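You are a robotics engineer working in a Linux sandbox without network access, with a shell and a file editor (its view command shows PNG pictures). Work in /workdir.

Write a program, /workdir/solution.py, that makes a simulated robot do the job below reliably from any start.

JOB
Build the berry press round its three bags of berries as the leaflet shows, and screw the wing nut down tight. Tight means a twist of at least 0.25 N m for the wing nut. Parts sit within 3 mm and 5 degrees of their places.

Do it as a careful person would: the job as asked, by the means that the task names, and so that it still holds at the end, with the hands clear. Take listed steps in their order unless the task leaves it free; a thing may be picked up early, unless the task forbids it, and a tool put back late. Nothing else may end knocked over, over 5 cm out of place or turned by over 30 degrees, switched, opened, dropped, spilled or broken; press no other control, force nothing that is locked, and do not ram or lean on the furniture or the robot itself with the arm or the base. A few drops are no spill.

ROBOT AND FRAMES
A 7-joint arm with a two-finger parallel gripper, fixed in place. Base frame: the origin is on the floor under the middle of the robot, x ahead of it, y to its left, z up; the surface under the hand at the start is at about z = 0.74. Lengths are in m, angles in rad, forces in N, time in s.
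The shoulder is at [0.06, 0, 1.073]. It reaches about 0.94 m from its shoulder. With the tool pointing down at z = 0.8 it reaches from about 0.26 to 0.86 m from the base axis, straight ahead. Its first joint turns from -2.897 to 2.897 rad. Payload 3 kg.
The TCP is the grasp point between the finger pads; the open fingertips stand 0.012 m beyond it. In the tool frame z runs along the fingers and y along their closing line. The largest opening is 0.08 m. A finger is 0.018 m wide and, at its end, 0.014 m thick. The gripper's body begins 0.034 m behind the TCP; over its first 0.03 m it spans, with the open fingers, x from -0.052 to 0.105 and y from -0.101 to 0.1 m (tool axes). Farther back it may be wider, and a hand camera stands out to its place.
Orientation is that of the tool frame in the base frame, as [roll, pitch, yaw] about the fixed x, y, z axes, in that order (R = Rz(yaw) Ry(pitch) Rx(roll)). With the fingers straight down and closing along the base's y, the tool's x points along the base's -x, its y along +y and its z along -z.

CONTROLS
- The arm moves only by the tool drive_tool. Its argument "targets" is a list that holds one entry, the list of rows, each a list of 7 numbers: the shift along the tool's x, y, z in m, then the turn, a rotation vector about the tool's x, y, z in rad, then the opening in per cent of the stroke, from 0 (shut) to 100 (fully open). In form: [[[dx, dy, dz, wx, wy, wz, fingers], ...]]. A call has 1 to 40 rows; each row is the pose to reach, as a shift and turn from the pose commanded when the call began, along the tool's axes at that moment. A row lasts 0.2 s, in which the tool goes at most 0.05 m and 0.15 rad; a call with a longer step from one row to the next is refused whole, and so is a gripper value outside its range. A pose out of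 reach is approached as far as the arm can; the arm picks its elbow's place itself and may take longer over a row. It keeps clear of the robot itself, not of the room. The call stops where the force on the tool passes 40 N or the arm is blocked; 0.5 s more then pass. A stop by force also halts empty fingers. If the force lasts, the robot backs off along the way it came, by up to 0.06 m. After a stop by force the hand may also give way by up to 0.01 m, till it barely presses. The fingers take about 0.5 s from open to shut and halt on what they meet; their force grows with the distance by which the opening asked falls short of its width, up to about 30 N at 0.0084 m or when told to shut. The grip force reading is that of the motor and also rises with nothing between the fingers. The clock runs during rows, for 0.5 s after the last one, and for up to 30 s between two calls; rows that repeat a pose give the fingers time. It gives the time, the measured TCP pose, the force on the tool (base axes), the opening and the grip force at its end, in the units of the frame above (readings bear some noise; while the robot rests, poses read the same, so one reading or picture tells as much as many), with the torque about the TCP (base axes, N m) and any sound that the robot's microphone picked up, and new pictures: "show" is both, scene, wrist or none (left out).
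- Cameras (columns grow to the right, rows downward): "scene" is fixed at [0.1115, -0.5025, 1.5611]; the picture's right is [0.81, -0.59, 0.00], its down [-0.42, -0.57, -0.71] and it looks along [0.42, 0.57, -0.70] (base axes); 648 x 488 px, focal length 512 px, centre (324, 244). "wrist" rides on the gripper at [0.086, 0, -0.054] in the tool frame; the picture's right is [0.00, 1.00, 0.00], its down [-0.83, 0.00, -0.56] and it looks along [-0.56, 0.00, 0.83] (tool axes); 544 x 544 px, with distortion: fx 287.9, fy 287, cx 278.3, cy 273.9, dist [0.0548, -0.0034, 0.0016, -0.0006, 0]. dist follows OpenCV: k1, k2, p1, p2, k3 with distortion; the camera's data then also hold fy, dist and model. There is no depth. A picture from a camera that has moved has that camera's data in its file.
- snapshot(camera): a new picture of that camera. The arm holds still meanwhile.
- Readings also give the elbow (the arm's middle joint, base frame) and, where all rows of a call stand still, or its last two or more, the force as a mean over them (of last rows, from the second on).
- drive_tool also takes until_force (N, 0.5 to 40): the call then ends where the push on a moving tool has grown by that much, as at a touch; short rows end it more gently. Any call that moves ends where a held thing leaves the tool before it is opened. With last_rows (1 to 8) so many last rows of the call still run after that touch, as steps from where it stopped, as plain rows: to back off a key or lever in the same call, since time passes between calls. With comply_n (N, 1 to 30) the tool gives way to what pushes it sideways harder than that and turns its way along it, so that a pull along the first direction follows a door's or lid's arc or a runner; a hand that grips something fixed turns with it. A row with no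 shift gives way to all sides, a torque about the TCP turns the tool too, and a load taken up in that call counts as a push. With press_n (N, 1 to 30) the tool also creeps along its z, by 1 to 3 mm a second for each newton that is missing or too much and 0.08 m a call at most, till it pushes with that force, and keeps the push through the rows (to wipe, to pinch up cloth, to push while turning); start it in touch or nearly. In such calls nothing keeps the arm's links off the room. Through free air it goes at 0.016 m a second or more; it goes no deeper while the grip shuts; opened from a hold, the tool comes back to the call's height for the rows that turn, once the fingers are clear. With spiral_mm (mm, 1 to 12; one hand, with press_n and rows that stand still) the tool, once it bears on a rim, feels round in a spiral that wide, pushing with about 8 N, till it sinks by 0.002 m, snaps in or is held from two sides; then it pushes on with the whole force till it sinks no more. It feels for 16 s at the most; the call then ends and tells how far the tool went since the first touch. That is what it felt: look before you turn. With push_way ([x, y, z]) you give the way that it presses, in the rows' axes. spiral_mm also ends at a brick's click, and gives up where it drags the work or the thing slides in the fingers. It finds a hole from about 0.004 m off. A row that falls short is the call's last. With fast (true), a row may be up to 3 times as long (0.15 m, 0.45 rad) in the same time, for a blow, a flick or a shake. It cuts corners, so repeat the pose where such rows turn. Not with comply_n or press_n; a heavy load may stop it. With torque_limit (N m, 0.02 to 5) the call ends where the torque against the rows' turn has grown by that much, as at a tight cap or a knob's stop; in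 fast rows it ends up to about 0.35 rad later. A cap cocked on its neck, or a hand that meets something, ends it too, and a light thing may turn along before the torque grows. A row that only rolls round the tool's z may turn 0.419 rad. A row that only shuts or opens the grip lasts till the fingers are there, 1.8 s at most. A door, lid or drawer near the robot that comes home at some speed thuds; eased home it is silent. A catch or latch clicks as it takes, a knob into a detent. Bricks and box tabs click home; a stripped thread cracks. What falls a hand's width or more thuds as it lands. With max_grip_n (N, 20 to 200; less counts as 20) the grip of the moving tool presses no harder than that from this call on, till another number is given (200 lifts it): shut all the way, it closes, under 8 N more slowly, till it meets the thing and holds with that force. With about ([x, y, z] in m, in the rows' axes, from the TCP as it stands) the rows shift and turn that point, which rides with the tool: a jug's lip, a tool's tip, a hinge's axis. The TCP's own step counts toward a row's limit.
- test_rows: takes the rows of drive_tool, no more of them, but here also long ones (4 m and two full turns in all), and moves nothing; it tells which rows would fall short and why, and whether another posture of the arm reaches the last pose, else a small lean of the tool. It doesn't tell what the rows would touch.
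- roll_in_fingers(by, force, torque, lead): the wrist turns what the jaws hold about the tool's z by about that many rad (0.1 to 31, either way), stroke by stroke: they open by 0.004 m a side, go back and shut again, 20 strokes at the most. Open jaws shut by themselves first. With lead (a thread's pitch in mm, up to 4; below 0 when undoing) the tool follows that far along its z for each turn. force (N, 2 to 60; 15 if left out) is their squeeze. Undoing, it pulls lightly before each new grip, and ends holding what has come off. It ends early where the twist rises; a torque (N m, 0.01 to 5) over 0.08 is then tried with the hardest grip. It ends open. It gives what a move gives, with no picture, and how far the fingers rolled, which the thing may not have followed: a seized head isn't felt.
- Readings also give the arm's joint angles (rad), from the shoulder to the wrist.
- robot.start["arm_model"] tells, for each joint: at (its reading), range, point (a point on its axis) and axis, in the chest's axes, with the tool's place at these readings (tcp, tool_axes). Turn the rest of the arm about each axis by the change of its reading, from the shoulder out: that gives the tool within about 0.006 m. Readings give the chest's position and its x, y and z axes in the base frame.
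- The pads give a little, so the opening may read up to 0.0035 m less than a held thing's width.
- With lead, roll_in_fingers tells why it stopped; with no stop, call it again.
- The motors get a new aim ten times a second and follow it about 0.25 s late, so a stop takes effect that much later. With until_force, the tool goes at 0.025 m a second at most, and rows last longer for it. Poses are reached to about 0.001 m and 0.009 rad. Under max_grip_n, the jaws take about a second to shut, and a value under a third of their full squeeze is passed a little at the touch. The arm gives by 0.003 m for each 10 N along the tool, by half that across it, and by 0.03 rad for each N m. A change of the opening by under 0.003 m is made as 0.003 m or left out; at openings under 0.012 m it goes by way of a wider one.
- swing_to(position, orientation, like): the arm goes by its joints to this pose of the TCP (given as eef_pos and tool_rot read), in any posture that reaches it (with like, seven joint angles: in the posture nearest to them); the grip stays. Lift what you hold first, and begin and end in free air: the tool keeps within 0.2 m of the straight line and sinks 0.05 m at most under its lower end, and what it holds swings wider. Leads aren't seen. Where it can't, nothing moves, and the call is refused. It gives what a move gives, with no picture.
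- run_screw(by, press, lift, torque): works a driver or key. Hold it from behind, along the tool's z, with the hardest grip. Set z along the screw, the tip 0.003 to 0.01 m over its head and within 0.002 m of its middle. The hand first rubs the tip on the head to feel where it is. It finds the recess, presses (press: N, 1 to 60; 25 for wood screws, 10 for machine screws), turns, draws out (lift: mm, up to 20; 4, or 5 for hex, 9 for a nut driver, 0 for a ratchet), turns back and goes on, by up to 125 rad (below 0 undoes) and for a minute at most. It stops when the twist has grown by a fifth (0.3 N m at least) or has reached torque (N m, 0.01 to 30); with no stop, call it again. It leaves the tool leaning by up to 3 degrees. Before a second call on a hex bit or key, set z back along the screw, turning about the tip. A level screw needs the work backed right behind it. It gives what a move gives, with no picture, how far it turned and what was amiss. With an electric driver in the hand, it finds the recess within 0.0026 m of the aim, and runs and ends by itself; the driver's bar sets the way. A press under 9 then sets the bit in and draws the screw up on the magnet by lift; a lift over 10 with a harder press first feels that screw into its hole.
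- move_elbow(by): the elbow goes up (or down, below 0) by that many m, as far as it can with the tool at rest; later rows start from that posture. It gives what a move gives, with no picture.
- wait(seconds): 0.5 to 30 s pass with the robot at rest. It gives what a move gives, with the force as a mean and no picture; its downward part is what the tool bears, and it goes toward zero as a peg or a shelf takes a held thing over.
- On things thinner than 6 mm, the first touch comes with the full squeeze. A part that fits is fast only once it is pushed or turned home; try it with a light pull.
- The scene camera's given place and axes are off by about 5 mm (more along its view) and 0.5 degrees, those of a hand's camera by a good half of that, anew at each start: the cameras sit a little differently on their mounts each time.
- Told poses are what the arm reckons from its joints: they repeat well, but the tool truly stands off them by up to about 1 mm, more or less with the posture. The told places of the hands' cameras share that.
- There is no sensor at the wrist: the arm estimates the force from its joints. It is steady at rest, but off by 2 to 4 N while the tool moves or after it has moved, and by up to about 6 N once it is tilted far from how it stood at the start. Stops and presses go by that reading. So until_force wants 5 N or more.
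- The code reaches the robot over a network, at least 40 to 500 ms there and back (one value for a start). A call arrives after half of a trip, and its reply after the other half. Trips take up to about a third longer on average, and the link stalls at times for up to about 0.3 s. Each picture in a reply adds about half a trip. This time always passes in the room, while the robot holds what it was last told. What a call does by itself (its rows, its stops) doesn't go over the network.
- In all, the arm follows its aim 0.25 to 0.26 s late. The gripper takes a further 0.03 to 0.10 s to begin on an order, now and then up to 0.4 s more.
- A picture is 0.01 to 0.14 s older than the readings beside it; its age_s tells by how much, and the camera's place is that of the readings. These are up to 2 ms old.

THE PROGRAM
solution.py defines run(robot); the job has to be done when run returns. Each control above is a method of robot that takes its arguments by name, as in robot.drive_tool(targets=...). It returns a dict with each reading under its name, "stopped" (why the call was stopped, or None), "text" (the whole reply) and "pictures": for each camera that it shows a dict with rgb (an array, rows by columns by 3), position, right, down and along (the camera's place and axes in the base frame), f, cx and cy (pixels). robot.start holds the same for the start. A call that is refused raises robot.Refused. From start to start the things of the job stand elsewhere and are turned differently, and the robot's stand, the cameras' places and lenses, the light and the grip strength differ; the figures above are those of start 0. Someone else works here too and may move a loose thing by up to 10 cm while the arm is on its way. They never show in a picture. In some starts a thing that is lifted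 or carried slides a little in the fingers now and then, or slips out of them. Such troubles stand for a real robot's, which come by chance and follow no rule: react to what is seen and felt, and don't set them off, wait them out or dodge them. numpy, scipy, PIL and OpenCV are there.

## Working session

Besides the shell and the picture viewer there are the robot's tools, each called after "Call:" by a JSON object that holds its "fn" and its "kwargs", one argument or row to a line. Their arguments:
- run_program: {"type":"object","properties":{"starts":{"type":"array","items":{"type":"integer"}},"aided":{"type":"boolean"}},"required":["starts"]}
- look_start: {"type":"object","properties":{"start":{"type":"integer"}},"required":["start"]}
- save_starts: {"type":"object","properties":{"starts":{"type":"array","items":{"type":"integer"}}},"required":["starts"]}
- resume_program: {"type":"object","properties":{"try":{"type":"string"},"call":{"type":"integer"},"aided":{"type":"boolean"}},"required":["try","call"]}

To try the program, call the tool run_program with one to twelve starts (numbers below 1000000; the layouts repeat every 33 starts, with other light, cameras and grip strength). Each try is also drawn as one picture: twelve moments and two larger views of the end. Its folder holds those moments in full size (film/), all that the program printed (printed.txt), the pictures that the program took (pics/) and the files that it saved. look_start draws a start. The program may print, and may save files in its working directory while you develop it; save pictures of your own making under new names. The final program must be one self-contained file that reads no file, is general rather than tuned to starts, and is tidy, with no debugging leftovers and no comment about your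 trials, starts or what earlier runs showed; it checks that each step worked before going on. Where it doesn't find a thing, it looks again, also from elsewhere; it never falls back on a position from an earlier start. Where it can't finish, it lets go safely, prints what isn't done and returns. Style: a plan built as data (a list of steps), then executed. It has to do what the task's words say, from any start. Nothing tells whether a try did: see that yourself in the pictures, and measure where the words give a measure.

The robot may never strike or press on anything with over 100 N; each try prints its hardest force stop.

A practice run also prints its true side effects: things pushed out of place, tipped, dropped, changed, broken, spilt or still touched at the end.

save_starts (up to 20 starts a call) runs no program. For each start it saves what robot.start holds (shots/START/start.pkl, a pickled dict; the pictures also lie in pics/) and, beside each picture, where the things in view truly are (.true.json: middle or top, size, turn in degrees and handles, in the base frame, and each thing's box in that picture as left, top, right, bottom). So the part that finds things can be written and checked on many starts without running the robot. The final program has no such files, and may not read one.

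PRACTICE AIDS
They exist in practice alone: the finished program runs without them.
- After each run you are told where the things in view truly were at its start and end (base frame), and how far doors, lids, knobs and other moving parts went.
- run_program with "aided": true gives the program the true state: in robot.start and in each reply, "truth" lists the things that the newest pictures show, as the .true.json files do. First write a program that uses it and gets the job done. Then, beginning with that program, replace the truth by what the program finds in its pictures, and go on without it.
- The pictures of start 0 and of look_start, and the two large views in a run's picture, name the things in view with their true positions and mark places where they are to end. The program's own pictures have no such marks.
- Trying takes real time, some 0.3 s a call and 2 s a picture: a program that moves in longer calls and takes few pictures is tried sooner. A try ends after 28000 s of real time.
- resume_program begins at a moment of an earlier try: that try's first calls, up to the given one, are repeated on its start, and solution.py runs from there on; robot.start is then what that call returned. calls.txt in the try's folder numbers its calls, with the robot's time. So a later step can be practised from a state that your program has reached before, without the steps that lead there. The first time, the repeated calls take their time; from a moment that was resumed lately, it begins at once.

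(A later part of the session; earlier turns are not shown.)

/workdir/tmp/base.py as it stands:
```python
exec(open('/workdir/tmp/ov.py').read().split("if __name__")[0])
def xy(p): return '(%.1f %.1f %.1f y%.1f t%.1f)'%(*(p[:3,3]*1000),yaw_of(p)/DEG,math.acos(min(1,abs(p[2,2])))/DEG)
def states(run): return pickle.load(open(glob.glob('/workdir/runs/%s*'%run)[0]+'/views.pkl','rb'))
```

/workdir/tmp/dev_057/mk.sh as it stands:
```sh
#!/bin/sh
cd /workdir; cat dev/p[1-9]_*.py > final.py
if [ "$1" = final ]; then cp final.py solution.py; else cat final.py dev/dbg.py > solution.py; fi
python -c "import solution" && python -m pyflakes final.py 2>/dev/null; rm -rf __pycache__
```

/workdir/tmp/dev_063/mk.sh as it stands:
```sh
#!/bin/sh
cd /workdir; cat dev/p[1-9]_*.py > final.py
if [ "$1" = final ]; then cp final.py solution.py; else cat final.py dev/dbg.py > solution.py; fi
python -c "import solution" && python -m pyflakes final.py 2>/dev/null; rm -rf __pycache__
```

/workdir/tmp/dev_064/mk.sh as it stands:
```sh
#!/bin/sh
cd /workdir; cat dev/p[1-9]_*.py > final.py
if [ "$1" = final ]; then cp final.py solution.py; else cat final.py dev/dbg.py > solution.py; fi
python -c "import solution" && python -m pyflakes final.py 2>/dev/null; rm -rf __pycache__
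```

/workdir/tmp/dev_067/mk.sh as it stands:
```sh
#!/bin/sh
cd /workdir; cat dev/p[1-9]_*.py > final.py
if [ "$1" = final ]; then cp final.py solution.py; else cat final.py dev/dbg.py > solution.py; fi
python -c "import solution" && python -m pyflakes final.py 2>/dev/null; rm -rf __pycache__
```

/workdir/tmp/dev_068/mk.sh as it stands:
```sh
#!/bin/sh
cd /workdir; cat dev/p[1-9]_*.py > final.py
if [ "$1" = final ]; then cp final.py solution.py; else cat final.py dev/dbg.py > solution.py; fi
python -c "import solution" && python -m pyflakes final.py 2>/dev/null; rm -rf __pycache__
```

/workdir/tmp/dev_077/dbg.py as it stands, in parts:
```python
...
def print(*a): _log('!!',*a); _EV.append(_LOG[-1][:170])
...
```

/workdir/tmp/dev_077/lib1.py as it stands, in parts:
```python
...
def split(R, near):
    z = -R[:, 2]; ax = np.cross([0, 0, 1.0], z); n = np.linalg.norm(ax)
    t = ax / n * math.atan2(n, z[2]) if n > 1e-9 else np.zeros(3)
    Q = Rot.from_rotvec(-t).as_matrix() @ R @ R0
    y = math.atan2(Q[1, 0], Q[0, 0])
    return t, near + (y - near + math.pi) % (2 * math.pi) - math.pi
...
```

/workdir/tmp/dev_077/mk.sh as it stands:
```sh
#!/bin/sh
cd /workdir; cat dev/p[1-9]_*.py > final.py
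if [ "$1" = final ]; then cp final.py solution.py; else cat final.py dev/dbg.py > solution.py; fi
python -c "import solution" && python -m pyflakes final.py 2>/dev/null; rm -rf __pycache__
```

View /workdir/tmp/o.png

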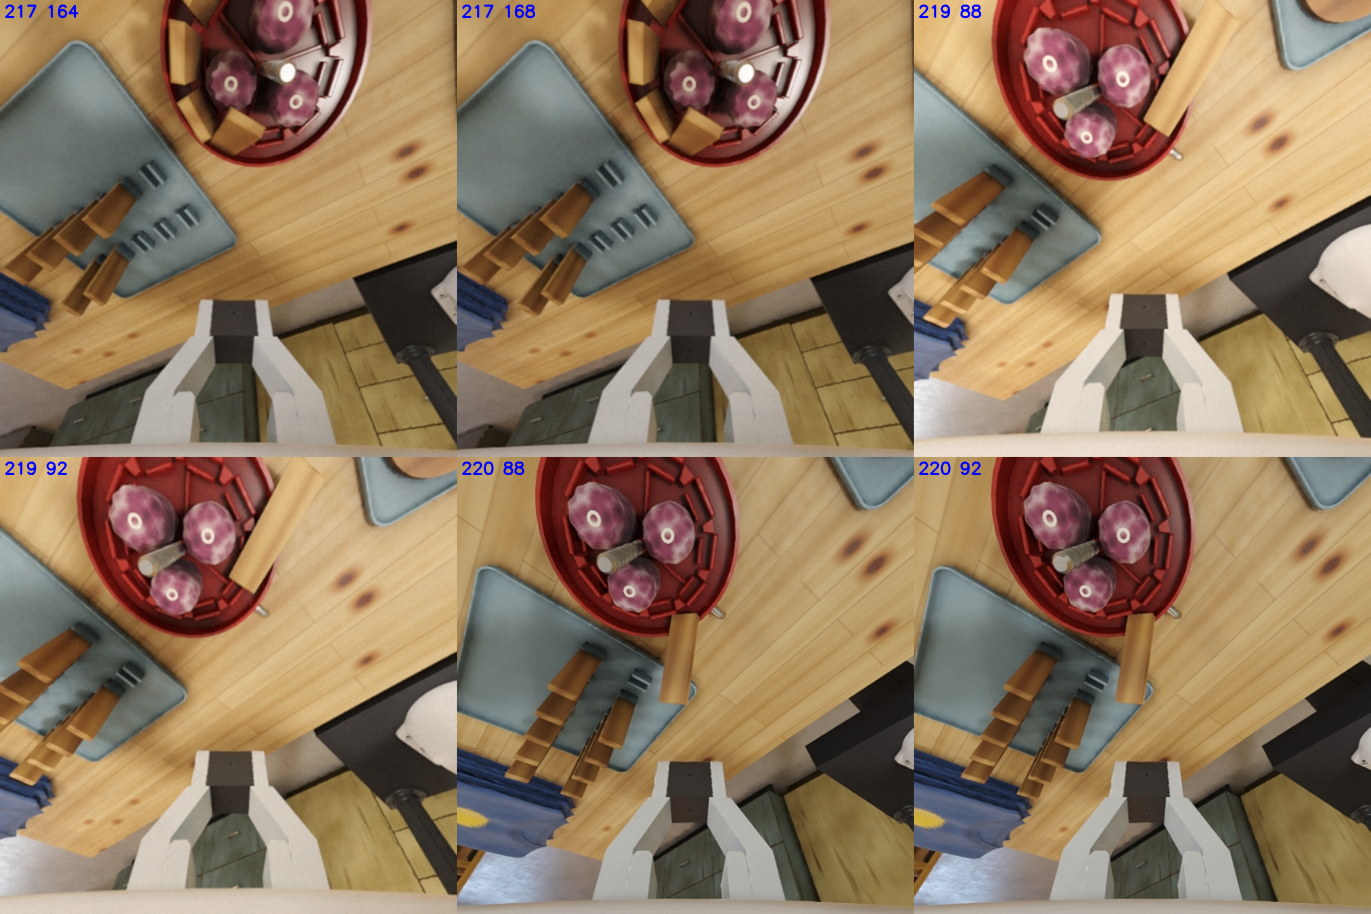

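```bash
cd /workdir && dev/mk.sh final && cp solution.py tmp/solution_078.py && rm -rf tmp/dev_078 && cp -r dev tmp/dev_078 && python -c "import solution; print(len(solution.PLAN), 'steps')" && grep -c -i -E "_OVER|_DROP|_STOP|pickle|truth|open\(" solution.py; grep -n -E "^(import|from) " solution.py; diff tmp/solution_068.py solution.py
```

```text
23 steps
2
6:import itertools
7:import math
8:from dataclasses import dataclass
10:import cv2
11:import numpy as np
12:from scipy.spatial.transform import Rotation
331c331
<     "purple": lambda r, b: (r > 0.15) & (b > -0.1),
---
>     "purple": lambda r, b: (r > 0.15) & (b > -0.1) & (r - 3 * b < 0.9),
978a979
>         self.pan_in_doubt = False       # a bag was lost over the pan and may lie in it
1023a1025
>         self.pan_in_doubt |= part.kind is BAGS and apart(place, self.pan) < 0.16
1094c1096
<         fallen, views = self.find_fallen(), []
---
>         fallen, views = self.find_in_pan() if self.pan_in_doubt else self.find_fallen(), []
1141a1144
>         self.note_bare_slots()
1143a1147,1156
>     def note_bare_slots(self):
>         """Lists the slots that have lost their staves as holders too, placed by those that are known."""
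>         known = [pose for shape, pose in self.holders + self.parts() if shape in (SLOT, STAVE)]
>         for tray in self.trays:
>             slots = [tray @ frame(place) for place in SLOT_PLACES]
>             offsets = [pose[:3, 3] - slot[:3, 3] for slot in slots for pose in known if apart(slot, pose) < 0.02]
>             if len(offsets) > len(slots) / 2:
>                 self.holders += [(SLOT, shifted(slot, np.median(offsets, axis=0))) for slot in slots
>                                  if all(apart(slot, pose) > 0.02 for pose in known)]
> 
1185a1199,1211
>     def find_in_pan(self):
>         """Looks from above for a lost bag that stands or lies astray in the pan."""
>         place = self.pan[:3, 3] + SOCKET_TOP * UP
>         for turn in (160 * DEG, 70 * DEG):
>             view = self.look_from(self.viewpoint(place, 0.27, turn))
>             found = [(score, Thing(part, pose)) for part in (BAGS, TOPPLED)
>                      for score, pose in sightings(view, part.shape, place[2], place, 0.1, self.press(), 8)
>                      if score > 0.53 and all(apart(pose, self.pan @ bag.pose) > 0.03 for bag in self.built)]
>             if found:
>                 return [max(found, key=lambda sighting: sighting[0])[1]]
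>         self.pan_in_doubt = False
>         return []
> 
1281a1308
>         level = TABLE + SOCKET_TOP if self.in_press(bag.pose) else self.ground(bag.pose)
1283c1310
<         found = sightings(view, LYING_BAG, self.ground(bag.pose), bag.pose[:3, 3], 0.05, self.scenery(bag), 4)
---
>         found = sightings(view, LYING_BAG, level, bag.pose[:3, 3], 0.05, self.scenery(bag), 6)
1299c1326,1329
<         """The nearest of its kind, the awkward ones last; but the farthest bag, so that the tray is drawn near only once."""
---
>         """The nearest of its kind, the awkward ones last; but the farthest bag, so that the tray is drawn near only once.
> 
>         A bag that is astray in the pan, or has been laid out, comes before all others.
>         """
1306a1337
>         things = [t for t in things if t.part is LAID_OUT or part is BAGS and self.in_press(t.pose)] or things
1329c1360
<                     + 8 * sum((hand[:3, 1] @ missed[:3, 1]) ** 2 for missed in thing.missed))
---
>                     + 8 * sum((hand[:3, 1] @ missed[:3, 1]) ** 2 + (apart(hand, missed) < 10 * MM) for missed in thing.missed))
1459,1460c1490,1492
<         self.go(shifted(hand, 8 * MM * UP), step=0.02)
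<         self.arm.feel(-(14 * MM + part.askew / 2) * UP, 7)
---
>         above = 40 * MM if part.askew else 8 * MM       # what was taken at a slant may droop
>         self.go(shifted(hand, above * UP), step=0.02)
>         self.arm.feel(-(above + 6 * MM + part.askew / 2) * UP, 7)
1611c1643
<                 self.occupied = None
---
>                 self.occupied, self.pan_in_doubt = None, False
```

Call:
{"fn": "run_program", "kwargs": {
  "starts": [225,226,227,228,229,230,231,232,233,234,235,236]
}}

```text
start 225: the program ran to its end; ended at 953 s after 468 calls; force stops 0; side effects: none; picture: runs/078_start225/film.png
truly, at the start (base frame, m): berry press pan middle [0.604, 0.121, 0.837], turned -90.0 degrees; muslin berry bag middle [0.741, 0.499, 0.783], turned -89.0 degrees; muslin berry bag middle [0.743, 0.409, 0.783], turned -89.0 degrees; muslin berry bag middle [0.745, 0.319, 0.783], turned -89.0 degrees; press stave middle [0.561, 0.505, 0.801], turned -89.0 degrees; press stave middle [0.562, 0.455, 0.801], turned -89.0 degrees; press stave middle [0.563, 0.405, 0.801], turned -89.0 degrees; press stave middle [0.564, 0.355, 0.801], turned -89.0 degrees; press stave middle [0.566, 0.305, 0.801], turned -89.0 degrees; press stave middle [0.646, 0.507, 0.801], turned -89.0 degrees; press stave middle [0.647, 0.457, 0.801], turned -89.0 degrees; press stave middle [0.648, 0.407, 0.801], turned -89.0 degrees; press stave middle [0.649, 0.357, 0.801], turned -89.0 degrees; press stave middle [0.651, 0.307, 0.801], turned -89.0 degrees; basket hoop middle [0.679, -0.207, 0.754], turned -96.0 degrees; pressing board middle [0.522, -0.173, 0.758], turned -96.0 degrees
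truly, at the end (base frame, m): berry press pan middle [0.604, 0.121, 0.837], turned -90.0 degrees; muslin berry bag middle [0.602, 0.09, 0.815], turned -28.0 degrees; muslin berry bag middle [0.653, 0.121, 0.815], turned 161.0 degrees; muslin berry bag middle [0.602, 0.151, 0.815], turned 62.0 degrees; press stave middle [0.676, 0.162, 0.833], turned -144.0 degrees; press stave middle [0.676, 0.08, 0.833], turned -36.0 degrees; press stave middle [0.597, 0.054, 0.833], turned -107.0 degrees; press stave middle [0.562, 0.08, 0.833], turned -144.0 degrees; press stave middle [0.549, 0.121, 0.833], turned 180.0 degrees; press stave middle [0.564, 0.161, 0.834], turned -36.0 degrees; press stave middle [0.598, 0.187, 0.833], turned -72.0 degrees; press stave middle [0.641, 0.187, 0.833], turned -108.0 degrees; press stave middle [0.689, 0.121, 0.833], turned 0.0 degrees; press stave middle [0.641, 0.055, 0.833], turned -72.0 degrees; basket hoop middle [0.619, 0.12, 0.884], turned -96.0 degrees; pressing board middle [0.62, 0.121, 0.868], turned -90.0 degrees
stand stave 2 in its socket: the stave slipped out of the fingers
stand stave 9 in its socket: the stave slipped out of the fingers
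The press is built and the wing nut is tight.

start 226: the program ran to its end; ended at 1023 s after 521 calls; force stops 0; side effects: none; picture: runs/078_start226/film.png
truly, at the start (base frame, m): berry press pan middle [0.617, 0.149, 0.837], turned -88.0 degrees; muslin berry bag middle [0.726, 0.574, 0.783], turned -82.0 degrees; muslin berry bag middle [0.738, 0.485, 0.783], turned -82.0 degrees; muslin berry bag middle [0.75, 0.396, 0.783], turned -82.0 degrees; press stave middle [0.546, 0.56, 0.801], turned -82.0 degrees; press stave middle [0.553, 0.51, 0.801], turned -82.0 degrees; press stave middle [0.56, 0.461, 0.801], turned -82.0 degrees; press stave middle [0.566, 0.411, 0.801], turned -82.0 degrees; press stave middle [0.573, 0.362, 0.801], turned -82.0 degrees; press stave middle [0.631, 0.571, 0.801], turned -82.0 degrees; press stave middle [0.637, 0.522, 0.801], turned -82.0 degrees; press stave middle [0.644, 0.472, 0.801], turned -82.0 degrees; press stave middle [0.651, 0.423, 0.801], turned -82.0 degrees; press stave middle [0.657, 0.373, 0.801], turned -82.0 degrees; basket hoop middle [0.707, -0.133, 0.754], turned -95.0 degrees; pressing board middle [0.549, -0.104, 0.758], turned -95.0 degrees
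truly, at the end (base frame, m): berry press pan middle [0.617, 0.149, 0.837], turned -88.0 degrees; muslin berry bag middle [0.615, 0.119, 0.815], turned -24.0 degrees; press stave middle [0.687, 0.192, 0.833], turned -142.0 degrees; press stave middle [0.69, 0.11, 0.833], turned -35.0 degrees; press stave middle [0.612, 0.082, 0.833], turned -106.0 degrees; press stave middle [0.577, 0.106, 0.833], turned -142.0 degrees; press stave middle [0.562, 0.147, 0.833], turned 2.0 degrees; press stave middle [0.576, 0.187, 0.834], turned -34.0 degrees; press stave middle [0.608, 0.215, 0.833], turned -70.0 degrees; press stave middle [0.652, 0.216, 0.833], turned -106.0 degrees; press stave middle [0.701, 0.151, 0.833], turned 2.0 degrees; press stave middle [0.655, 0.083, 0.833], turned -70.0 degrees; basket hoop middle [0.633, 0.149, 0.884], turned -94.0 degrees; pressing board middle [0.633, 0.15, 0.868], turned -88.0 degrees; pressing block middle [0.632, 0.15, 0.897], turned -98.0 degrees; thrust washer middle [0.631, 0.149, 0.915], turned -93.0 degrees
put the block on the board: the block slipped out of the fingers
The press is built and the wing nut is tight.

start 227: the program ran to its end; ended at 929 s after 500 calls; force stops 0; side effects: none; picture: runs/078_start227/film.png
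truly, at the start (base frame, m): berry press pan middle [0.59, 0.122, 0.837], turned -90.0 degrees; muslin berry bag middle [0.682, 0.512, 0.783], turned -86.0 degrees; muslin berry bag middle [0.688, 0.422, 0.783], turned -86.0 degrees; muslin berry bag middle [0.694, 0.332, 0.783], turned -86.0 degrees; press stave middle [0.502, 0.51, 0.801], turned -86.0 degrees; press stave middle [0.505, 0.46, 0.801], turned -86.0 degrees; press stave middle [0.508, 0.411, 0.801], turned -86.0 degrees; press stave middle [0.511, 0.361, 0.801], turned -86.0 degrees; press stave middle [0.515, 0.311, 0.801], turned -86.0 degrees; press stave middle [0.586, 0.516, 0.801], turned -86.0 degrees; press stave middle [0.59, 0.466, 0.801], turned -86.0 degrees; press stave middle [0.593, 0.416, 0.801], turned -86.0 degrees; press stave middle [0.596, 0.366, 0.801], turned -86.0 degrees; press stave middle [0.599, 0.316, 0.801], turned -86.0 degrees; basket hoop middle [0.647, -0.186, 0.754], turned -96.0 degrees; pressing board middle [0.493, -0.141, 0.758], turned -96.0 degrees
truly, at the end (base frame, m): berry press pan middle [0.59, 0.122, 0.837], turned -90.0 degrees; muslin berry bag middle [0.588, 0.152, 0.815], turned 34.0 degrees; press stave middle [0.661, 0.163, 0.833], turned -144.0 degrees; press stave middle [0.662, 0.082, 0.833], turned -35.0 degrees; press stave middle [0.584, 0.056, 0.833], turned -108.0 degrees; press stave middle [0.549, 0.081, 0.833], turned -144.0 degrees; press stave middle [0.535, 0.122, 0.833], turned 180.0 degrees; press stave middle [0.55, 0.161, 0.834], turned -36.0 degrees; press stave middle [0.583, 0.189, 0.833], turned -72.0 degrees; press stave middle [0.626, 0.189, 0.833], turned -107.0 degrees; press stave middle [0.675, 0.123, 0.833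], turned 0.0 degrees; press stave middle [0.627, 0.056, 0.833], turned -71.0 degrees; basket hoop middle [0.606, 0.122, 0.884], turned -95.0 degrees; pressing board middle [0.606, 0.123, 0.868], turned -90.0 degrees; pressing block middle [0.606, 0.122, 0.897], turned -95.0 degrees; thrust washer middle [0.606, 0.123, 0.915], turned -95.0 degrees
The press is built and the wing nut is tight.

start 228: the program ran to its end; ended at 838 s after 469 calls; force stops 0; side effects: none; picture: runs/078_start228/film.png
truly, at the start (base frame, m): berry press pan middle [0.603, 0.106, 0.837], turned 177.0 degrees; muslin berry bag middle [0.68, 0.516, 0.783], turned -83.0 degrees; muslin berry bag middle [0.691, 0.427, 0.783], turned -83.0 degrees; muslin berry bag middle [0.703, 0.338, 0.783], turned -83.0 degrees; press stave middle [0.5, 0.504, 0.801], turned -83.0 degrees; press stave middle [0.506, 0.454, 0.801], turned -83.0 degrees; press stave middle [0.513, 0.404, 0.801], turned -83.0 degrees; press stave middle [0.519, 0.355, 0.801], turned -83.0 degrees; press stave middle [0.525, 0.305, 0.801], turned -83.0 degrees; press stave middle [0.584, 0.514, 0.801], turned -83.0 degrees; press stave middle [0.591, 0.465, 0.801], turned -83.0 degrees; press stave middle [0.597, 0.415, 0.801], turned -83.0 degrees; press stave middle [0.603, 0.366, 0.801], turned -83.0 degrees; press stave middle [0.61, 0.316, 0.801], turned -83.0 degrees; basket hoop middle [0.655, -0.188, 0.754], turned -92.0 degrees; pressing board middle [0.496, -0.165, 0.758], turned -92.0 degrees
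truly, at the end (base frame, m): berry press pan middle [0.603, 0.106, 0.837], turned 177.0 degrees; muslin berry bag middle [0.602, 0.056, 0.815], turned 44.0 degrees; press stave middle [0.641, 0.033, 0.833], turned -57.0 degrees; press stave middle [0.535, 0.073, 0.833], turned -165.0 degrees; press stave middle [0.537, 0.116, 0.833], turned -21.0 degrees; press stave middle [0.564, 0.15, 0.833], turned -57.0 degrees; press stave middle [0.606, 0.161, 0.833], turned -93.0 degrees; press stave middle [0.647, 0.146, 0.833], turned -129.0 degrees; press stave middle [0.67, 0.109, 0.833], turned -165.0 degrees; press stave middle [0.668, 0.067, 0.833], turned -21.0 degrees; press stave middle [0.599, 0.021, 0.833], turned -92.0 degrees; press stave middle [0.56, 0.038, 0.834], turned -129.0 degrees; basket hoop middle [0.602, 0.092, 0.884], turned -94.0 degrees; pressing board middle [0.603, 0.091, 0.868], turned -2.0 degrees; pressing block middle [0.602, 0.091, 0.897], turned -95.0 degrees; thrust washer middle [0.602, 0.091, 0.915], turned -100.0 degrees
put the washer on the block: the washer slipped out of the fingers
The press is built and the wing nut is tight.

start 229: the program ran to its end; ended at 1103 s after 529 calls; force stops 0; side effects: none; picture: runs/078_start229/film.png
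truly, at the start (base frame, m): berry press pan middle [0.594, 0.152, 0.837], turned -91.0 degrees; muslin berry bag middle [0.704, 0.54, 0.783], turned -94.0 degrees; muslin berry bag middle [0.698, 0.451, 0.783], turned -94.0 degrees; muslin berry bag middle [0.691, 0.361, 0.783], turned -94.0 degrees; press stave middle [0.525, 0.563, 0.801], turned -94.0 degrees; press stave middle [0.522, 0.513, 0.801], turned -94.0 degrees; press stave middle [0.518, 0.463, 0.801], turned -94.0 degrees; press stave middle [0.515, 0.414, 0.801], turned -94.0 degrees; press stave middle [0.511, 0.364, 0.801], turned -94.0 degrees; press stave middle [0.61, 0.557, 0.801], turned -94.0 degrees; press stave middle [0.606, 0.507, 0.801], turned -94.0 degrees; press stave middle [0.603, 0.457, 0.801], turned -94.0 degrees; press stave middle [0.599, 0.408, 0.801], turned -94.0 degrees; press stave middle [0.596, 0.358, 0.801], turned -94.0 degrees; basket hoop middle [0.621, -0.095, 0.754], turned -87.0 degrees; pressing board middle [0.46, -0.087, 0.758], turned -87.0 degrees
truly, at the end (base frame, m): berry press pan middle [0.594, 0.152, 0.837], turned -91.0 degrees; muslin berry bag middle [0.644, 0.152, 0.815], turned 155.0 degrees; muslin berry bag middle [0.592, 0.182, 0.815], turned -20.0 degrees; press stave middle [0.631, 0.218, 0.833], turned -109.0 degrees; press stave middle [0.679, 0.151, 0.833], turned -1.0 degrees; press stave middle [0.63, 0.086, 0.833], turned 107.0 degrees; press stave middle [0.552, 0.112, 0.833], turned -145.0 degrees; press stave middle [0.539, 0.153, 0.833], turned 179.0 degrees; press stave middle [0.553, 0.194, 0.833], turned 144.0 degrees; press stave middle [0.588, 0.218, 0.833], turned -73.0 degrees; press stave middle [0.666, 0.193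, 0.833], turned -145.0 degrees; press stave middle [0.664, 0.111, 0.834], turned -37.0 degrees; press stave middle [0.586, 0.086, 0.833], turned -109.0 degrees; basket hoop middle [0.609, 0.151, 0.884], turned -87.0 degrees; pressing board middle [0.61, 0.151, 0.868], turned -90.0 degrees; pressing block middle [0.609, 0.152, 0.897], turned -87.0 degrees
stand bag 1 between the ribs: the bag slipped out of the fingers
stand stave 10 in its socket: the stave slipped out of the fingers
stand stave 10 in its socket: the stave is not where it was seen
The press is built and the wing nut is tight.

start 230: the program ran to its end; ended at 840 s after 450 calls; force stops 0; side effects: none; picture: runs/078_start230/film.png
truly, at the start (base frame, m): berry press pan middle [0.575, 0.19, 0.837], turned -90.0 degrees; muslin berry bag middle [0.689, 0.559, 0.783], turned -87.0 degrees; muslin berry bag middle [0.693, 0.469, 0.783], turned -87.0 degrees; muslin berry bag middle [0.697, 0.379, 0.783], turned -87.0 degrees; press stave middle [0.508, 0.56, 0.801], turned -87.0 degrees; press stave middle [0.511, 0.51, 0.801], turned -87.0 degrees; press stave middle [0.513, 0.46, 0.801], turned -87.0 degrees; press stave middle [0.516, 0.41, 0.801], turned -87.0 degrees; press stave middle [0.518, 0.36, 0.801], turned -87.0 degrees; press stave middle [0.593, 0.564, 0.801], turned -87.0 degrees; press stave middle [0.596, 0.514, 0.801], turned -87.0 degrees; press stave middle [0.598, 0.464, 0.801], turned -87.0 degrees; press stave middle [0.601, 0.415, 0.801], turned -87.0 degrees; press stave middle [0.603, 0.365, 0.801], turned -87.0 degrees; basket hoop middle [0.626, -0.126, 0.754], turned -93.0 degrees; pressing board middle [0.467, -0.101, 0.758],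 turned -93.0 degrees
truly, at the end (base frame, m): berry press pan middle [0.576, 0.19, 0.837], turned -90.0 degrees; muslin berry bag middle [0.573, 0.161, 0.815], turned -107.0 degrees; press stave middle [0.612, 0.257, 0.833], turned -107.0 degrees; press stave middle [0.646, 0.15, 0.834], turned -36.0 degrees; press stave middle [0.57, 0.123, 0.833], turned -108.0 degrees; press stave middle [0.534, 0.148, 0.833], turned -143.0 degrees; press stave middle [0.521, 0.19, 0.833], turned -180.0 degrees; press stave middle [0.534, 0.231, 0.833], turned -36.0 degrees; press stave middle [0.569, 0.256, 0.833], turned -71.0 degrees; press stave middle [0.647, 0.231, 0.833], turned -144.0 degrees; press stave middle [0.66, 0.19, 0.833], turned 0.0 degrees; press stave middle [0.613, 0.123, 0.833], turned -72.0 degrees; basket hoop middle [0.591, 0.189, 0.884], turned -92.0 degrees; pressing board middle [0.591, 0.19, 0.868], turned -90.0 degrees; pressing block middle [0.59, 0.19, 0.897], turned -93.0 degrees; thrust washer middle [0.59, 0.19, 0.915], turned -93.0 degrees
The press is built and the wing nut is tight.

start 231: the program ran to its end; ended at 1047 s after 474 calls; force stops 0; side effects: none; picture: runs/078_start231/film.png
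truly, at the start (base frame, m): berry press pan middle [0.601, 0.091, 0.837], turned -85.0 degrees; muslin berry bag middle [0.737, 0.487, 0.783], turned -95.0 degrees; muslin berry bag middle [0.729, 0.397, 0.783], turned -95.0 degrees; muslin berry bag middle [0.722, 0.307, 0.783], turned -95.0 degrees; press stave middle [0.558, 0.511, 0.801], turned -95.0 degrees; press stave middle [0.554, 0.461, 0.801], turned -95.0 degrees; press stave middle [0.55, 0.411, 0.801], turned -95.0 degrees; press stave middle [0.546, 0.361, 0.801], turned -95.0 degrees; press stave middle [0.542, 0.312, 0.801], turned -95.0 degrees; press stave middle [0.643, 0.504, 0.801], turned -95.0 degrees; press stave middle [0.639, 0.454, 0.801], turned -95.0 degrees; press stave middle [0.635, 0.404, 0.801], turned -95.0 degrees; press stave middle [0.631, 0.355, 0.801], turned -95.0 degrees; press stave middle [0.627, 0.305, 0.801], turned -95.0 degrees; basket hoop middle [0.694, -0.197, 0.754], turned -91.0 degrees; pressing board middle [0.534, -0.179, 0.758], turned -91.0 degrees
truly, at the end (base frame, m): berry press pan middle [0.601, 0.091, 0.837], turned -85.0 degrees; muslin berry bag middle [0.602, 0.06, 0.815], turned -9.0 degrees; press stave middle [0.632, 0.16, 0.833], turned -103.0 degrees; press stave middle [0.686, 0.098, 0.833], turned -175.0 degrees; press stave middle [0.6, 0.024, 0.833], turned -103.0 degrees; press stave middle [0.563, 0.046, 0.833], turned -139.0 degrees; press stave middle [0.546, 0.086, 0.833], turned -175.0 degrees; press stave middle [0.557, 0.128, 0.833], turned -31.0 degrees; press stave middle [0.589, 0.156, 0.833], turned -67.0 degrees; press stave middle [0.669, 0.137, 0.833], turned -139.0 degrees; press stave middle [0.674, 0.057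, 0.834], turned -31.0 degrees; press stave middle [0.644, 0.027, 0.833], turned 113.0 degrees; basket hoop middle [0.615, 0.092, 0.884], turned -94.0 degrees; pressing board middle [0.616, 0.092, 0.868], turned -85.0 degrees; pressing block middle [0.616, 0.093, 0.897], turned -85.0 degrees; thrust washer middle [0.616, 0.092, 0.915], turned -96.0 degrees
The press is built and the wing nut is tight.

start 232: the program ran to its end; ended at 848 s after 479 calls; force stops 0; side effects: none; picture: runs/078_start232/film.png
truly, at the start (base frame, m): berry press pan middle [0.526, 0.17, 0.837], turned 98.0 degrees; muslin berry bag middle [0.699, 0.552, 0.783], turned -89.0 degrees; muslin berry bag middle [0.7, 0.462, 0.783], turned -89.0 degrees; muslin berry bag middle [0.702, 0.372, 0.783], turned -89.0 degrees; press stave middle [0.519, 0.56, 0.801], turned -89.0 degrees; press stave middle [0.52, 0.51, 0.801], turned -89.0 degrees; press stave middle [0.52, 0.46, 0.801], turned -89.0 degrees; press stave middle [0.521, 0.41, 0.801], turned -89.0 degrees; press stave middle [0.522, 0.36, 0.801], turned -89.0 degrees; press stave middle [0.604, 0.561, 0.801], turned -89.0 degrees; press stave middle [0.605, 0.511, 0.801], turned -89.0 degrees; press stave middle [0.605, 0.461, 0.801], turned -89.0 degrees; press stave middle [0.606, 0.411, 0.801], turned -89.0 degrees; press stave middle [0.607, 0.361, 0.801], turned -89.0 degrees; basket hoop middle [0.648, -0.102, 0.754], turned -88.0 degrees; pressing board middle [0.487, -0.091, 0.758], turned -88.0 degrees
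truly, at the end (base frame, m): berry press pan middle [0.527, 0.17, 0.837], turned 98.0 degrees; muslin berry bag middle [0.524, 0.2, 0.815], turned 159.0 degrees; muslin berry bag middle [0.477, 0.163, 0.815], turned -61.0 degrees; press stave middle [0.5, 0.099, 0.833], turned -100.0 degrees; press stave middle [0.443, 0.158, 0.833], turned 8.0 degrees; press stave middle [0.524, 0.236, 0.833], turned -100.0 degrees; press stave middle [0.562, 0.216, 0.833], turned -136.0 degrees; press stave middle [0.581, 0.177, 0.833], turned -172.0 degrees; press stave middle [0.574, 0.135, 0.833], turned 152.0 degrees; press stave middle [0.542, 0.105, 0.833], turned 116.0 degrees; press stave middle [0.461, 0.119, 0.833], turned -136.0 degrees; press stave middle [0.452, 0.2, 0.834], turned -28.0 degrees; press stave middle [0.481, 0.23, 0.833], turned -64.0 degrees; basket hoop middle [0.512, 0.168, 0.884], turned -90.0 degrees; pressing board middle [0.511, 0.168, 0.868], turned -82.0 degrees; pressing block middle [0.511, 0.168, 0.897], turned -89.0 degrees
The press is built and the wing nut is tight.

start 233: the program ran to its end; ended at 1020 s after 491 calls; force stops 0; side effects: none; picture: runs/078_start233/film.png
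truly, at the start (base frame, m): berry press pan middle [0.595, 0.222, 0.837], turned -98.0 degrees; muslin berry bag middle [0.682, 0.624, 0.783], turned -84.0 degrees; muslin berry bag middle [0.691, 0.534, 0.783], turned -84.0 degrees; muslin berry bag middle [0.7, 0.444, 0.783], turned -84.0 degrees; press stave middle [0.502, 0.615, 0.801], turned -84.0 degrees; press stave middle [0.507, 0.566, 0.801], turned -84.0 degrees; press stave middle [0.512, 0.516, 0.801], turned -84.0 degrees; press stave middle [0.517, 0.466, 0.801], turned -84.0 degrees; press stave middle [0.522, 0.416, 0.801], turned -84.0 degrees; press stave middle [0.586, 0.624, 0.801], turned -84.0 degrees; press stave middle [0.591, 0.574, 0.801], turned -84.0 degrees; press stave middle [0.596, 0.524, 0.801], turned -84.0 degrees; press stave middle [0.601, 0.475, 0.801], turned -84.0 degrees; press stave middle [0.606, 0.425, 0.801], turned -84.0 degrees; basket hoop middle [0.651, -0.103, 0.754], turned -99.0 degrees; pressing board middle [0.496, -0.061, 0.758], turned -99.0 degrees
truly, at the end (base frame, m): berry press pan middle [0.595, 0.222, 0.837], turned -98.0 degrees; muslin berry bag middle [0.588, 0.193, 0.815], turned -113.0 degrees; muslin berry bag middle [0.598, 0.252, 0.815], turned 28.0 degrees; press stave middle [0.64, 0.283, 0.833], turned -116.0 degrees; press stave middle [0.679, 0.211, 0.833], turned -8.0 degrees; press stave middle [0.58, 0.157, 0.833], turned -116.0 degrees; press stave middle [0.549, 0.187, 0.833], turned -152.0 degrees; press stave middle [0.541, 0.23, 0.833], turned 172.0 degrees; press stave middle [0.561, 0.267, 0.834], turned 136.0 degrees; press stave middle [0.597, 0.289, 0.833], turned -80.0 degrees; press stave middle [0.672, 0.254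, 0.833], turned -151.0 degrees; press stave middle [0.661, 0.172, 0.833], turned -44.0 degrees; press stave middle [0.623, 0.152, 0.833], turned -79.0 degrees; basket hoop middle [0.609, 0.221, 0.884], turned -97.0 degrees; pressing board middle [0.611, 0.221, 0.868], turned -98.0 degrees; pressing block middle [0.611, 0.221, 0.897], turned -97.0 degrees
The press is built and the wing nut is tight.

start 234: the program ran to its end; ended at 990 s after 533 calls; force stops 0; side effects: none; picture: runs/078_start234/film.png
truly, at the start (base frame, m): berry press pan middle [0.598, 0.248, 0.837], turned 70.0 degrees; muslin berry bag middle [0.67, 0.66, 0.783], turned -85.0 degrees; muslin berry bag middle [0.678, 0.57, 0.783], turned -85.0 degrees; muslin berry bag middle [0.686, 0.481, 0.783], turned -85.0 degrees; press stave middle [0.49, 0.654, 0.801], turned -85.0 degrees; press stave middle [0.495, 0.604, 0.801], turned -85.0 degrees; press stave middle [0.499, 0.554, 0.801], turned -85.0 degrees; press stave middle [0.503, 0.504, 0.801], turned -85.0 degrees; press stave middle [0.508, 0.455, 0.801], turned -85.0 degrees; press stave middle [0.575, 0.661, 0.801], turned -85.0 degrees; press stave middle [0.579, 0.612, 0.801], turned -85.0 degrees; press stave middle [0.584, 0.562, 0.801], turned -85.0 degrees; press stave middle [0.588, 0.512, 0.801], turned -85.0 degrees; press stave middle [0.593, 0.462, 0.801], turned -85.0 degrees; basket hoop middle [0.63, -0.027, 0.754], turned -93.0 degrees; pressing board middle [0.471, -0.003, 0.758], turned -93.0 degrees
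truly, at the end (base frame, m): berry press pan middle [0.598, 0.248, 0.837], turned 70.0 degrees; muslin berry bag middle [0.551, 0.265, 0.815], turned -85.0 degrees; muslin berry bag middle [0.591, 0.219, 0.815], turned 45.0 degrees; press stave middle [0.542, 0.198, 0.833], turned -128.0 degrees; press stave middle [0.518, 0.277, 0.833], turned -20.0 degrees; press stave middle [0.586, 0.323, 0.833], turned -91.0 degrees; press stave middle [0.651, 0.273, 0.833], turned -164.0 degrees; press stave middle [0.65, 0.23, 0.833], turned -20.0 degrees; press stave middle [0.624, 0.196, 0.833], turned 124.0 degrees; press stave middle [0.582, 0.184, 0.833], turned -92.0 degrees; press stave middle [0.517, 0.233, 0.833], turned -164.0 degrees; press stave middle [0.546, 0.31, 0.834], turned -56.0 degrees; press stave middle [0.627, 0.309, 0.833], turned -128.0 degrees; basket hoop middle [0.585, 0.254, 0.884], turned -92.0 degrees; pressing board middle [0.584, 0.254, 0.868], turned -110.0 degrees; pressing block middle [0.585, 0.254, 0.897], turned -93.0 degrees
The press is built and the wing nut is tight.

start 235: the program ran to its end; ended at 877 s after 488 calls; force stops 0; side effects: none; picture: runs/078_start235/film.png
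truly, at the start (base frame, m): berry press pan middle [0.585, 0.15, 0.837], turned -97.0 degrees; muslin berry bag middle [0.688, 0.556, 0.783], turned -85.0 degrees; muslin berry bag middle [0.695, 0.466, 0.783], turned -85.0 degrees; muslin berry bag middle [0.702, 0.376, 0.783], turned -85.0 degrees; press stave middle [0.508, 0.551, 0.801], turned -85.0 degrees; press stave middle [0.512, 0.501, 0.801], turned -85.0 degrees; press stave middle [0.516, 0.452, 0.801], turned -85.0 degrees; press stave middle [0.52, 0.402, 0.801], turned -85.0 degrees; press stave middle [0.524, 0.352, 0.801], turned -85.0 degrees; press stave middle [0.593, 0.558, 0.801], turned -85.0 degrees; press stave middle [0.597, 0.508, 0.801], turned -85.0 degrees; press stave middle [0.601, 0.458, 0.801], turned -85.0 degrees; press stave middle [0.605, 0.408, 0.801], turned -85.0 degrees; press stave middle [0.609, 0.359, 0.801], turned -85.0 degrees; basket hoop middle [0.638, -0.118, 0.754], turned -94.0 degrees; pressing board middle [0.48, -0.09, 0.758], turned -94.0 degrees
truly, at the end (base frame, m): berry press pan middle [0.585, 0.15, 0.837], turned -97.0 degrees; muslin berry bag middle [0.578, 0.121, 0.815], turned -112.0 degrees; press stave middle [0.63, 0.211, 0.833], turned -115.0 degrees; press stave middle [0.652, 0.101, 0.833], turned -43.0 degrees; press stave middle [0.571, 0.085, 0.833], turned -115.0 degrees; press stave middle [0.539, 0.114, 0.833], turned -151.0 degrees; press stave middle [0.531, 0.157, 0.833], turned 173.0 degrees; press stave middle [0.551, 0.195, 0.834], turned -43.0 degrees; press stave middle [0.587, 0.217, 0.833], turned -79.0 degrees; press stave middle [0.661, 0.182, 0.833], turned -151.0 degrees; press stave middle [0.67, 0.14, 0.833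], turned -7.0 degrees; press stave middle [0.614, 0.08, 0.833], turned -79.0 degrees; basket hoop middle [0.601, 0.148, 0.884], turned -90.0 degrees; pressing board middle [0.601, 0.149, 0.868], turned -97.0 degrees; pressing block middle [0.601, 0.149, 0.897], turned -90.0 degrees; thrust washer middle [0.6, 0.148, 0.915], turned -90.0 degrees
The press is built and the wing nut is tight.

start 236: the program ran to its end; ended at 1273 s after 551 calls; force stops 0; side effects: none; picture: runs/078_start236/film.png
truly, at the start (base frame, m): berry press pan middle [0.59, 0.202, 0.837], turned 101.0 degrees; muslin berry bag middle [0.751, 0.581, 0.783], turned -90.0 degrees; muslin berry bag middle [0.751, 0.491, 0.783], turned -90.0 degrees; muslin berry bag middle [0.75, 0.401, 0.783], turned -90.0 degrees; press stave middle [0.571, 0.592, 0.801], turned -90.0 degrees; press stave middle [0.571, 0.542, 0.801], turned -90.0 degrees; press stave middle [0.571, 0.492, 0.801], turned -90.0 degrees; press stave middle [0.57, 0.442, 0.801], turned -90.0 degrees; press stave middle [0.57, 0.392, 0.801], turned -90.0 degrees; press stave middle [0.656, 0.591, 0.801], turned -90.0 degrees; press stave middle [0.656, 0.541, 0.801], turned -90.0 degrees; press stave middle [0.656, 0.491, 0.801], turned -90.0 degrees; press stave middle [0.655, 0.441, 0.801], turned -90.0 degrees; press stave middle [0.655, 0.391, 0.801], turned -90.0 degrees; basket hoop middle [0.7, -0.082, 0.754], turned -84.0 degrees; pressing board middle [0.539, -0.081, 0.758], turned -84.0 degrees
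truly, at the end (base frame, m): berry press pan middle [0.59, 0.202, 0.837], turned 101.0 degrees; press stave middle [0.639, 0.17, 0.833], turned 155.0 degrees; press stave middle [0.507, 0.185, 0.833], turned -169.0 degrees; press stave middle [0.542, 0.26, 0.833], turned -61.0 degrees; press stave middle [0.623, 0.25, 0.833], turned -133.0 degrees; press stave middle [0.644, 0.213, 0.833], turned -168.0 degrees; press stave middle [0.609, 0.14, 0.834], turned 119.0 degrees; press stave middle [0.568, 0.13, 0.833], turned -97.0 degrees; press stave middle [0.528, 0.148, 0.833], turned -133.0 degrees; press stave middle [0.512, 0.228, 0.833], turned -24.0 degrees; press stave middle [0.584, 0.268, 0.833], turned -97.0 degrees; basket hoop middle [0.576, 0.199, 0.884], turned -82.0 degrees; pressing board middle [0.576, 0.2, 0.868], turned -78.0 degrees; pressing block middle [0.576, 0.199, 0.897], turned -83.0 degrees; thrust washer middle [0.575, 0.199, 0.915], turned -83.0 degrees; wing nut middle [0.576, 0.199, 0.934], turned -62.0 degrees
stand stave 8 in its socket: the stave slipped out of the fingers
stand stave 10 in its socket: the stave is not where it was seen
The press is built and the wing nut is tight.
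```

```bash
cd /workdir && export OMP_NUM_THREADS=1 && cmp solution.py runs/078_start236/solution.py && echo "same file as run"; grep -n -i -E "_OVER|_DROP|_STOP|pickle|truth|open\(" solution.py; ls runs/078_start225/film | tail -4; cat > tmp/end.py <<'E'
import glob,cv2,numpy as np
ims=[]
for s in range(225,237):
    f=sorted(glob.glob('/workdir/runs/078_start%d/pics/*_wrist.png'%s),key=lambda f:int(f.split('/')[-1].split('_')[0]))[-1]
    im=cv2.resize(cv2.imread(f)[40:460,62:482],(380,380),interpolation=cv2.INTER_AREA); cv2.putText(im,str(s),(6,26),0,0.8,(255,0,0),2); ims.append(im)
cv2.imwrite('/workdir/tmp/o.png',np.vstack([np.hstack(ims[i:i+4]) for i in range(0,12,4)]))
E
python tmp/end.py; cat tmp/cl.py | head -30
```

```text
same file as run
1391:                self.tip_over(thing, hand)
1439:    def tip_over(self, thing, hand):
08_530s.png
09_657s.png
10_859s.png
11_953s.png
exec(open('/workdir/tmp/base.py').read())
_M=states('049')[0]['mount']
def pics(run):
    d=glob.glob('/workdir/runs/%s*'%run)[0]
    return {int(f.split('/')[-1].split('_')[0]):f for f in glob.glob(d+'/pics/*_wrist.png')}
def cview(run,n,gap=0.04):
    f=pics(run)[n]; pic=json.load(open(f[:-3]+'json')); pic['rgb']=cv2.imread(f)[...,::-1].copy()
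    cam=frame(pic['position'],Rotation.from_matrix(np.column_stack([pic[k] for k in('right','down','along')])).as_matrix())
    m=frame((0.086,0,-0.054),Rotation.from_matrix(np.array([[0,1,0],[-0.83,0,-0.56],[-0.56,0,0.83]]).T).as_matrix())
    return View(pic,cam@inverse(m),m,gap)
def contact(run,ns,out,cols=4,scale=0.7):
    ims=[]
    for n in ns:
        im=cv2.imread(pics(run)[n]); cv2.putText(im,str(n),(8,30),0,1,(255,0,0),2); ims.append(im)
    sheet(ims,out,cols,scale)
def calls(run):
    d=glob.glob('/workdir/runs/%s*'%run)[0]
    return [(int(l.split()[0]),float(l.split()[1]),l.split()[3]) for l in open(d+'/calls.txt') if l.strip()]
def call_of(run):
    P=[n for n in sorted(pics(run)) if n>0]; S=[c[0] for c in calls(run) if c[2]=='snapshot']
    assert len(P)==len(S),(len(P),len(S))
    return dict(zip(P,S))
```

View /workdir/tmp/o.png

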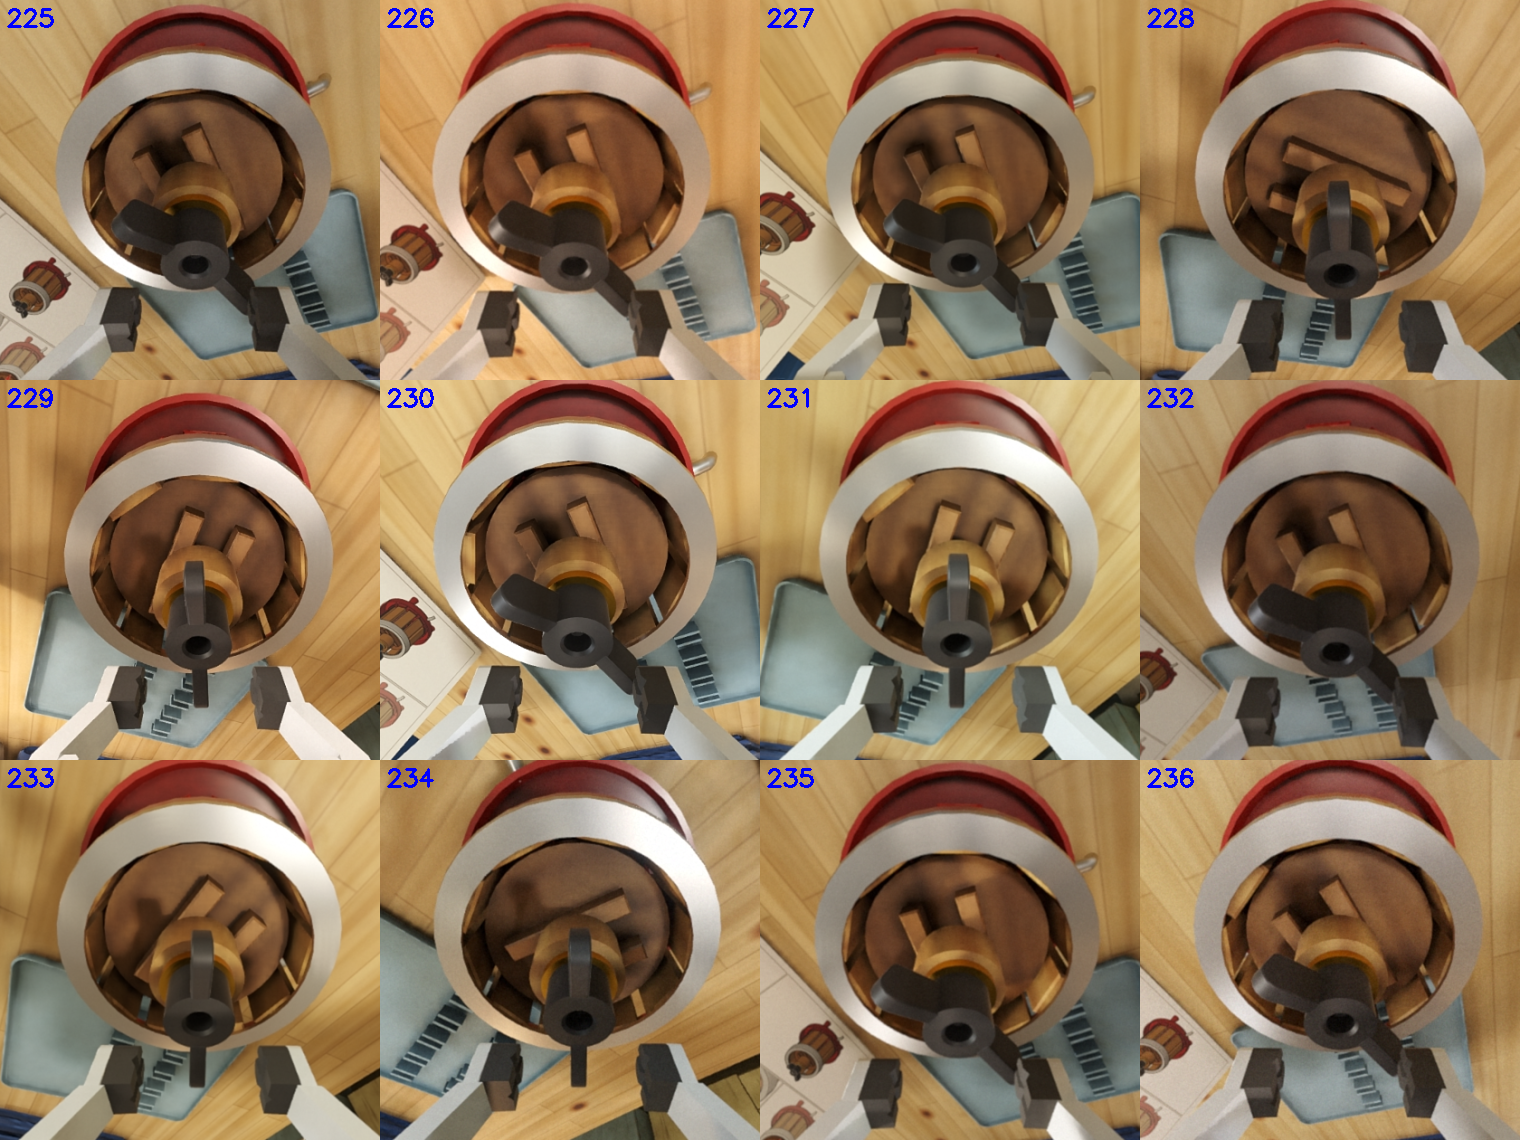

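```bash
cd /workdir && cmp solution.py tmp/solution_078.py && echo same && python -m py_compile solution.py && wc -l solution.py && grep -nE "open\(|imwrite|imread|pickle|truth|np\.load|np\.save" solution.py; ls
```

```text
same
1808 solution.py
__pycache__
dev
final.py
pics
runs
shots
solution.py
start0
tmp
```

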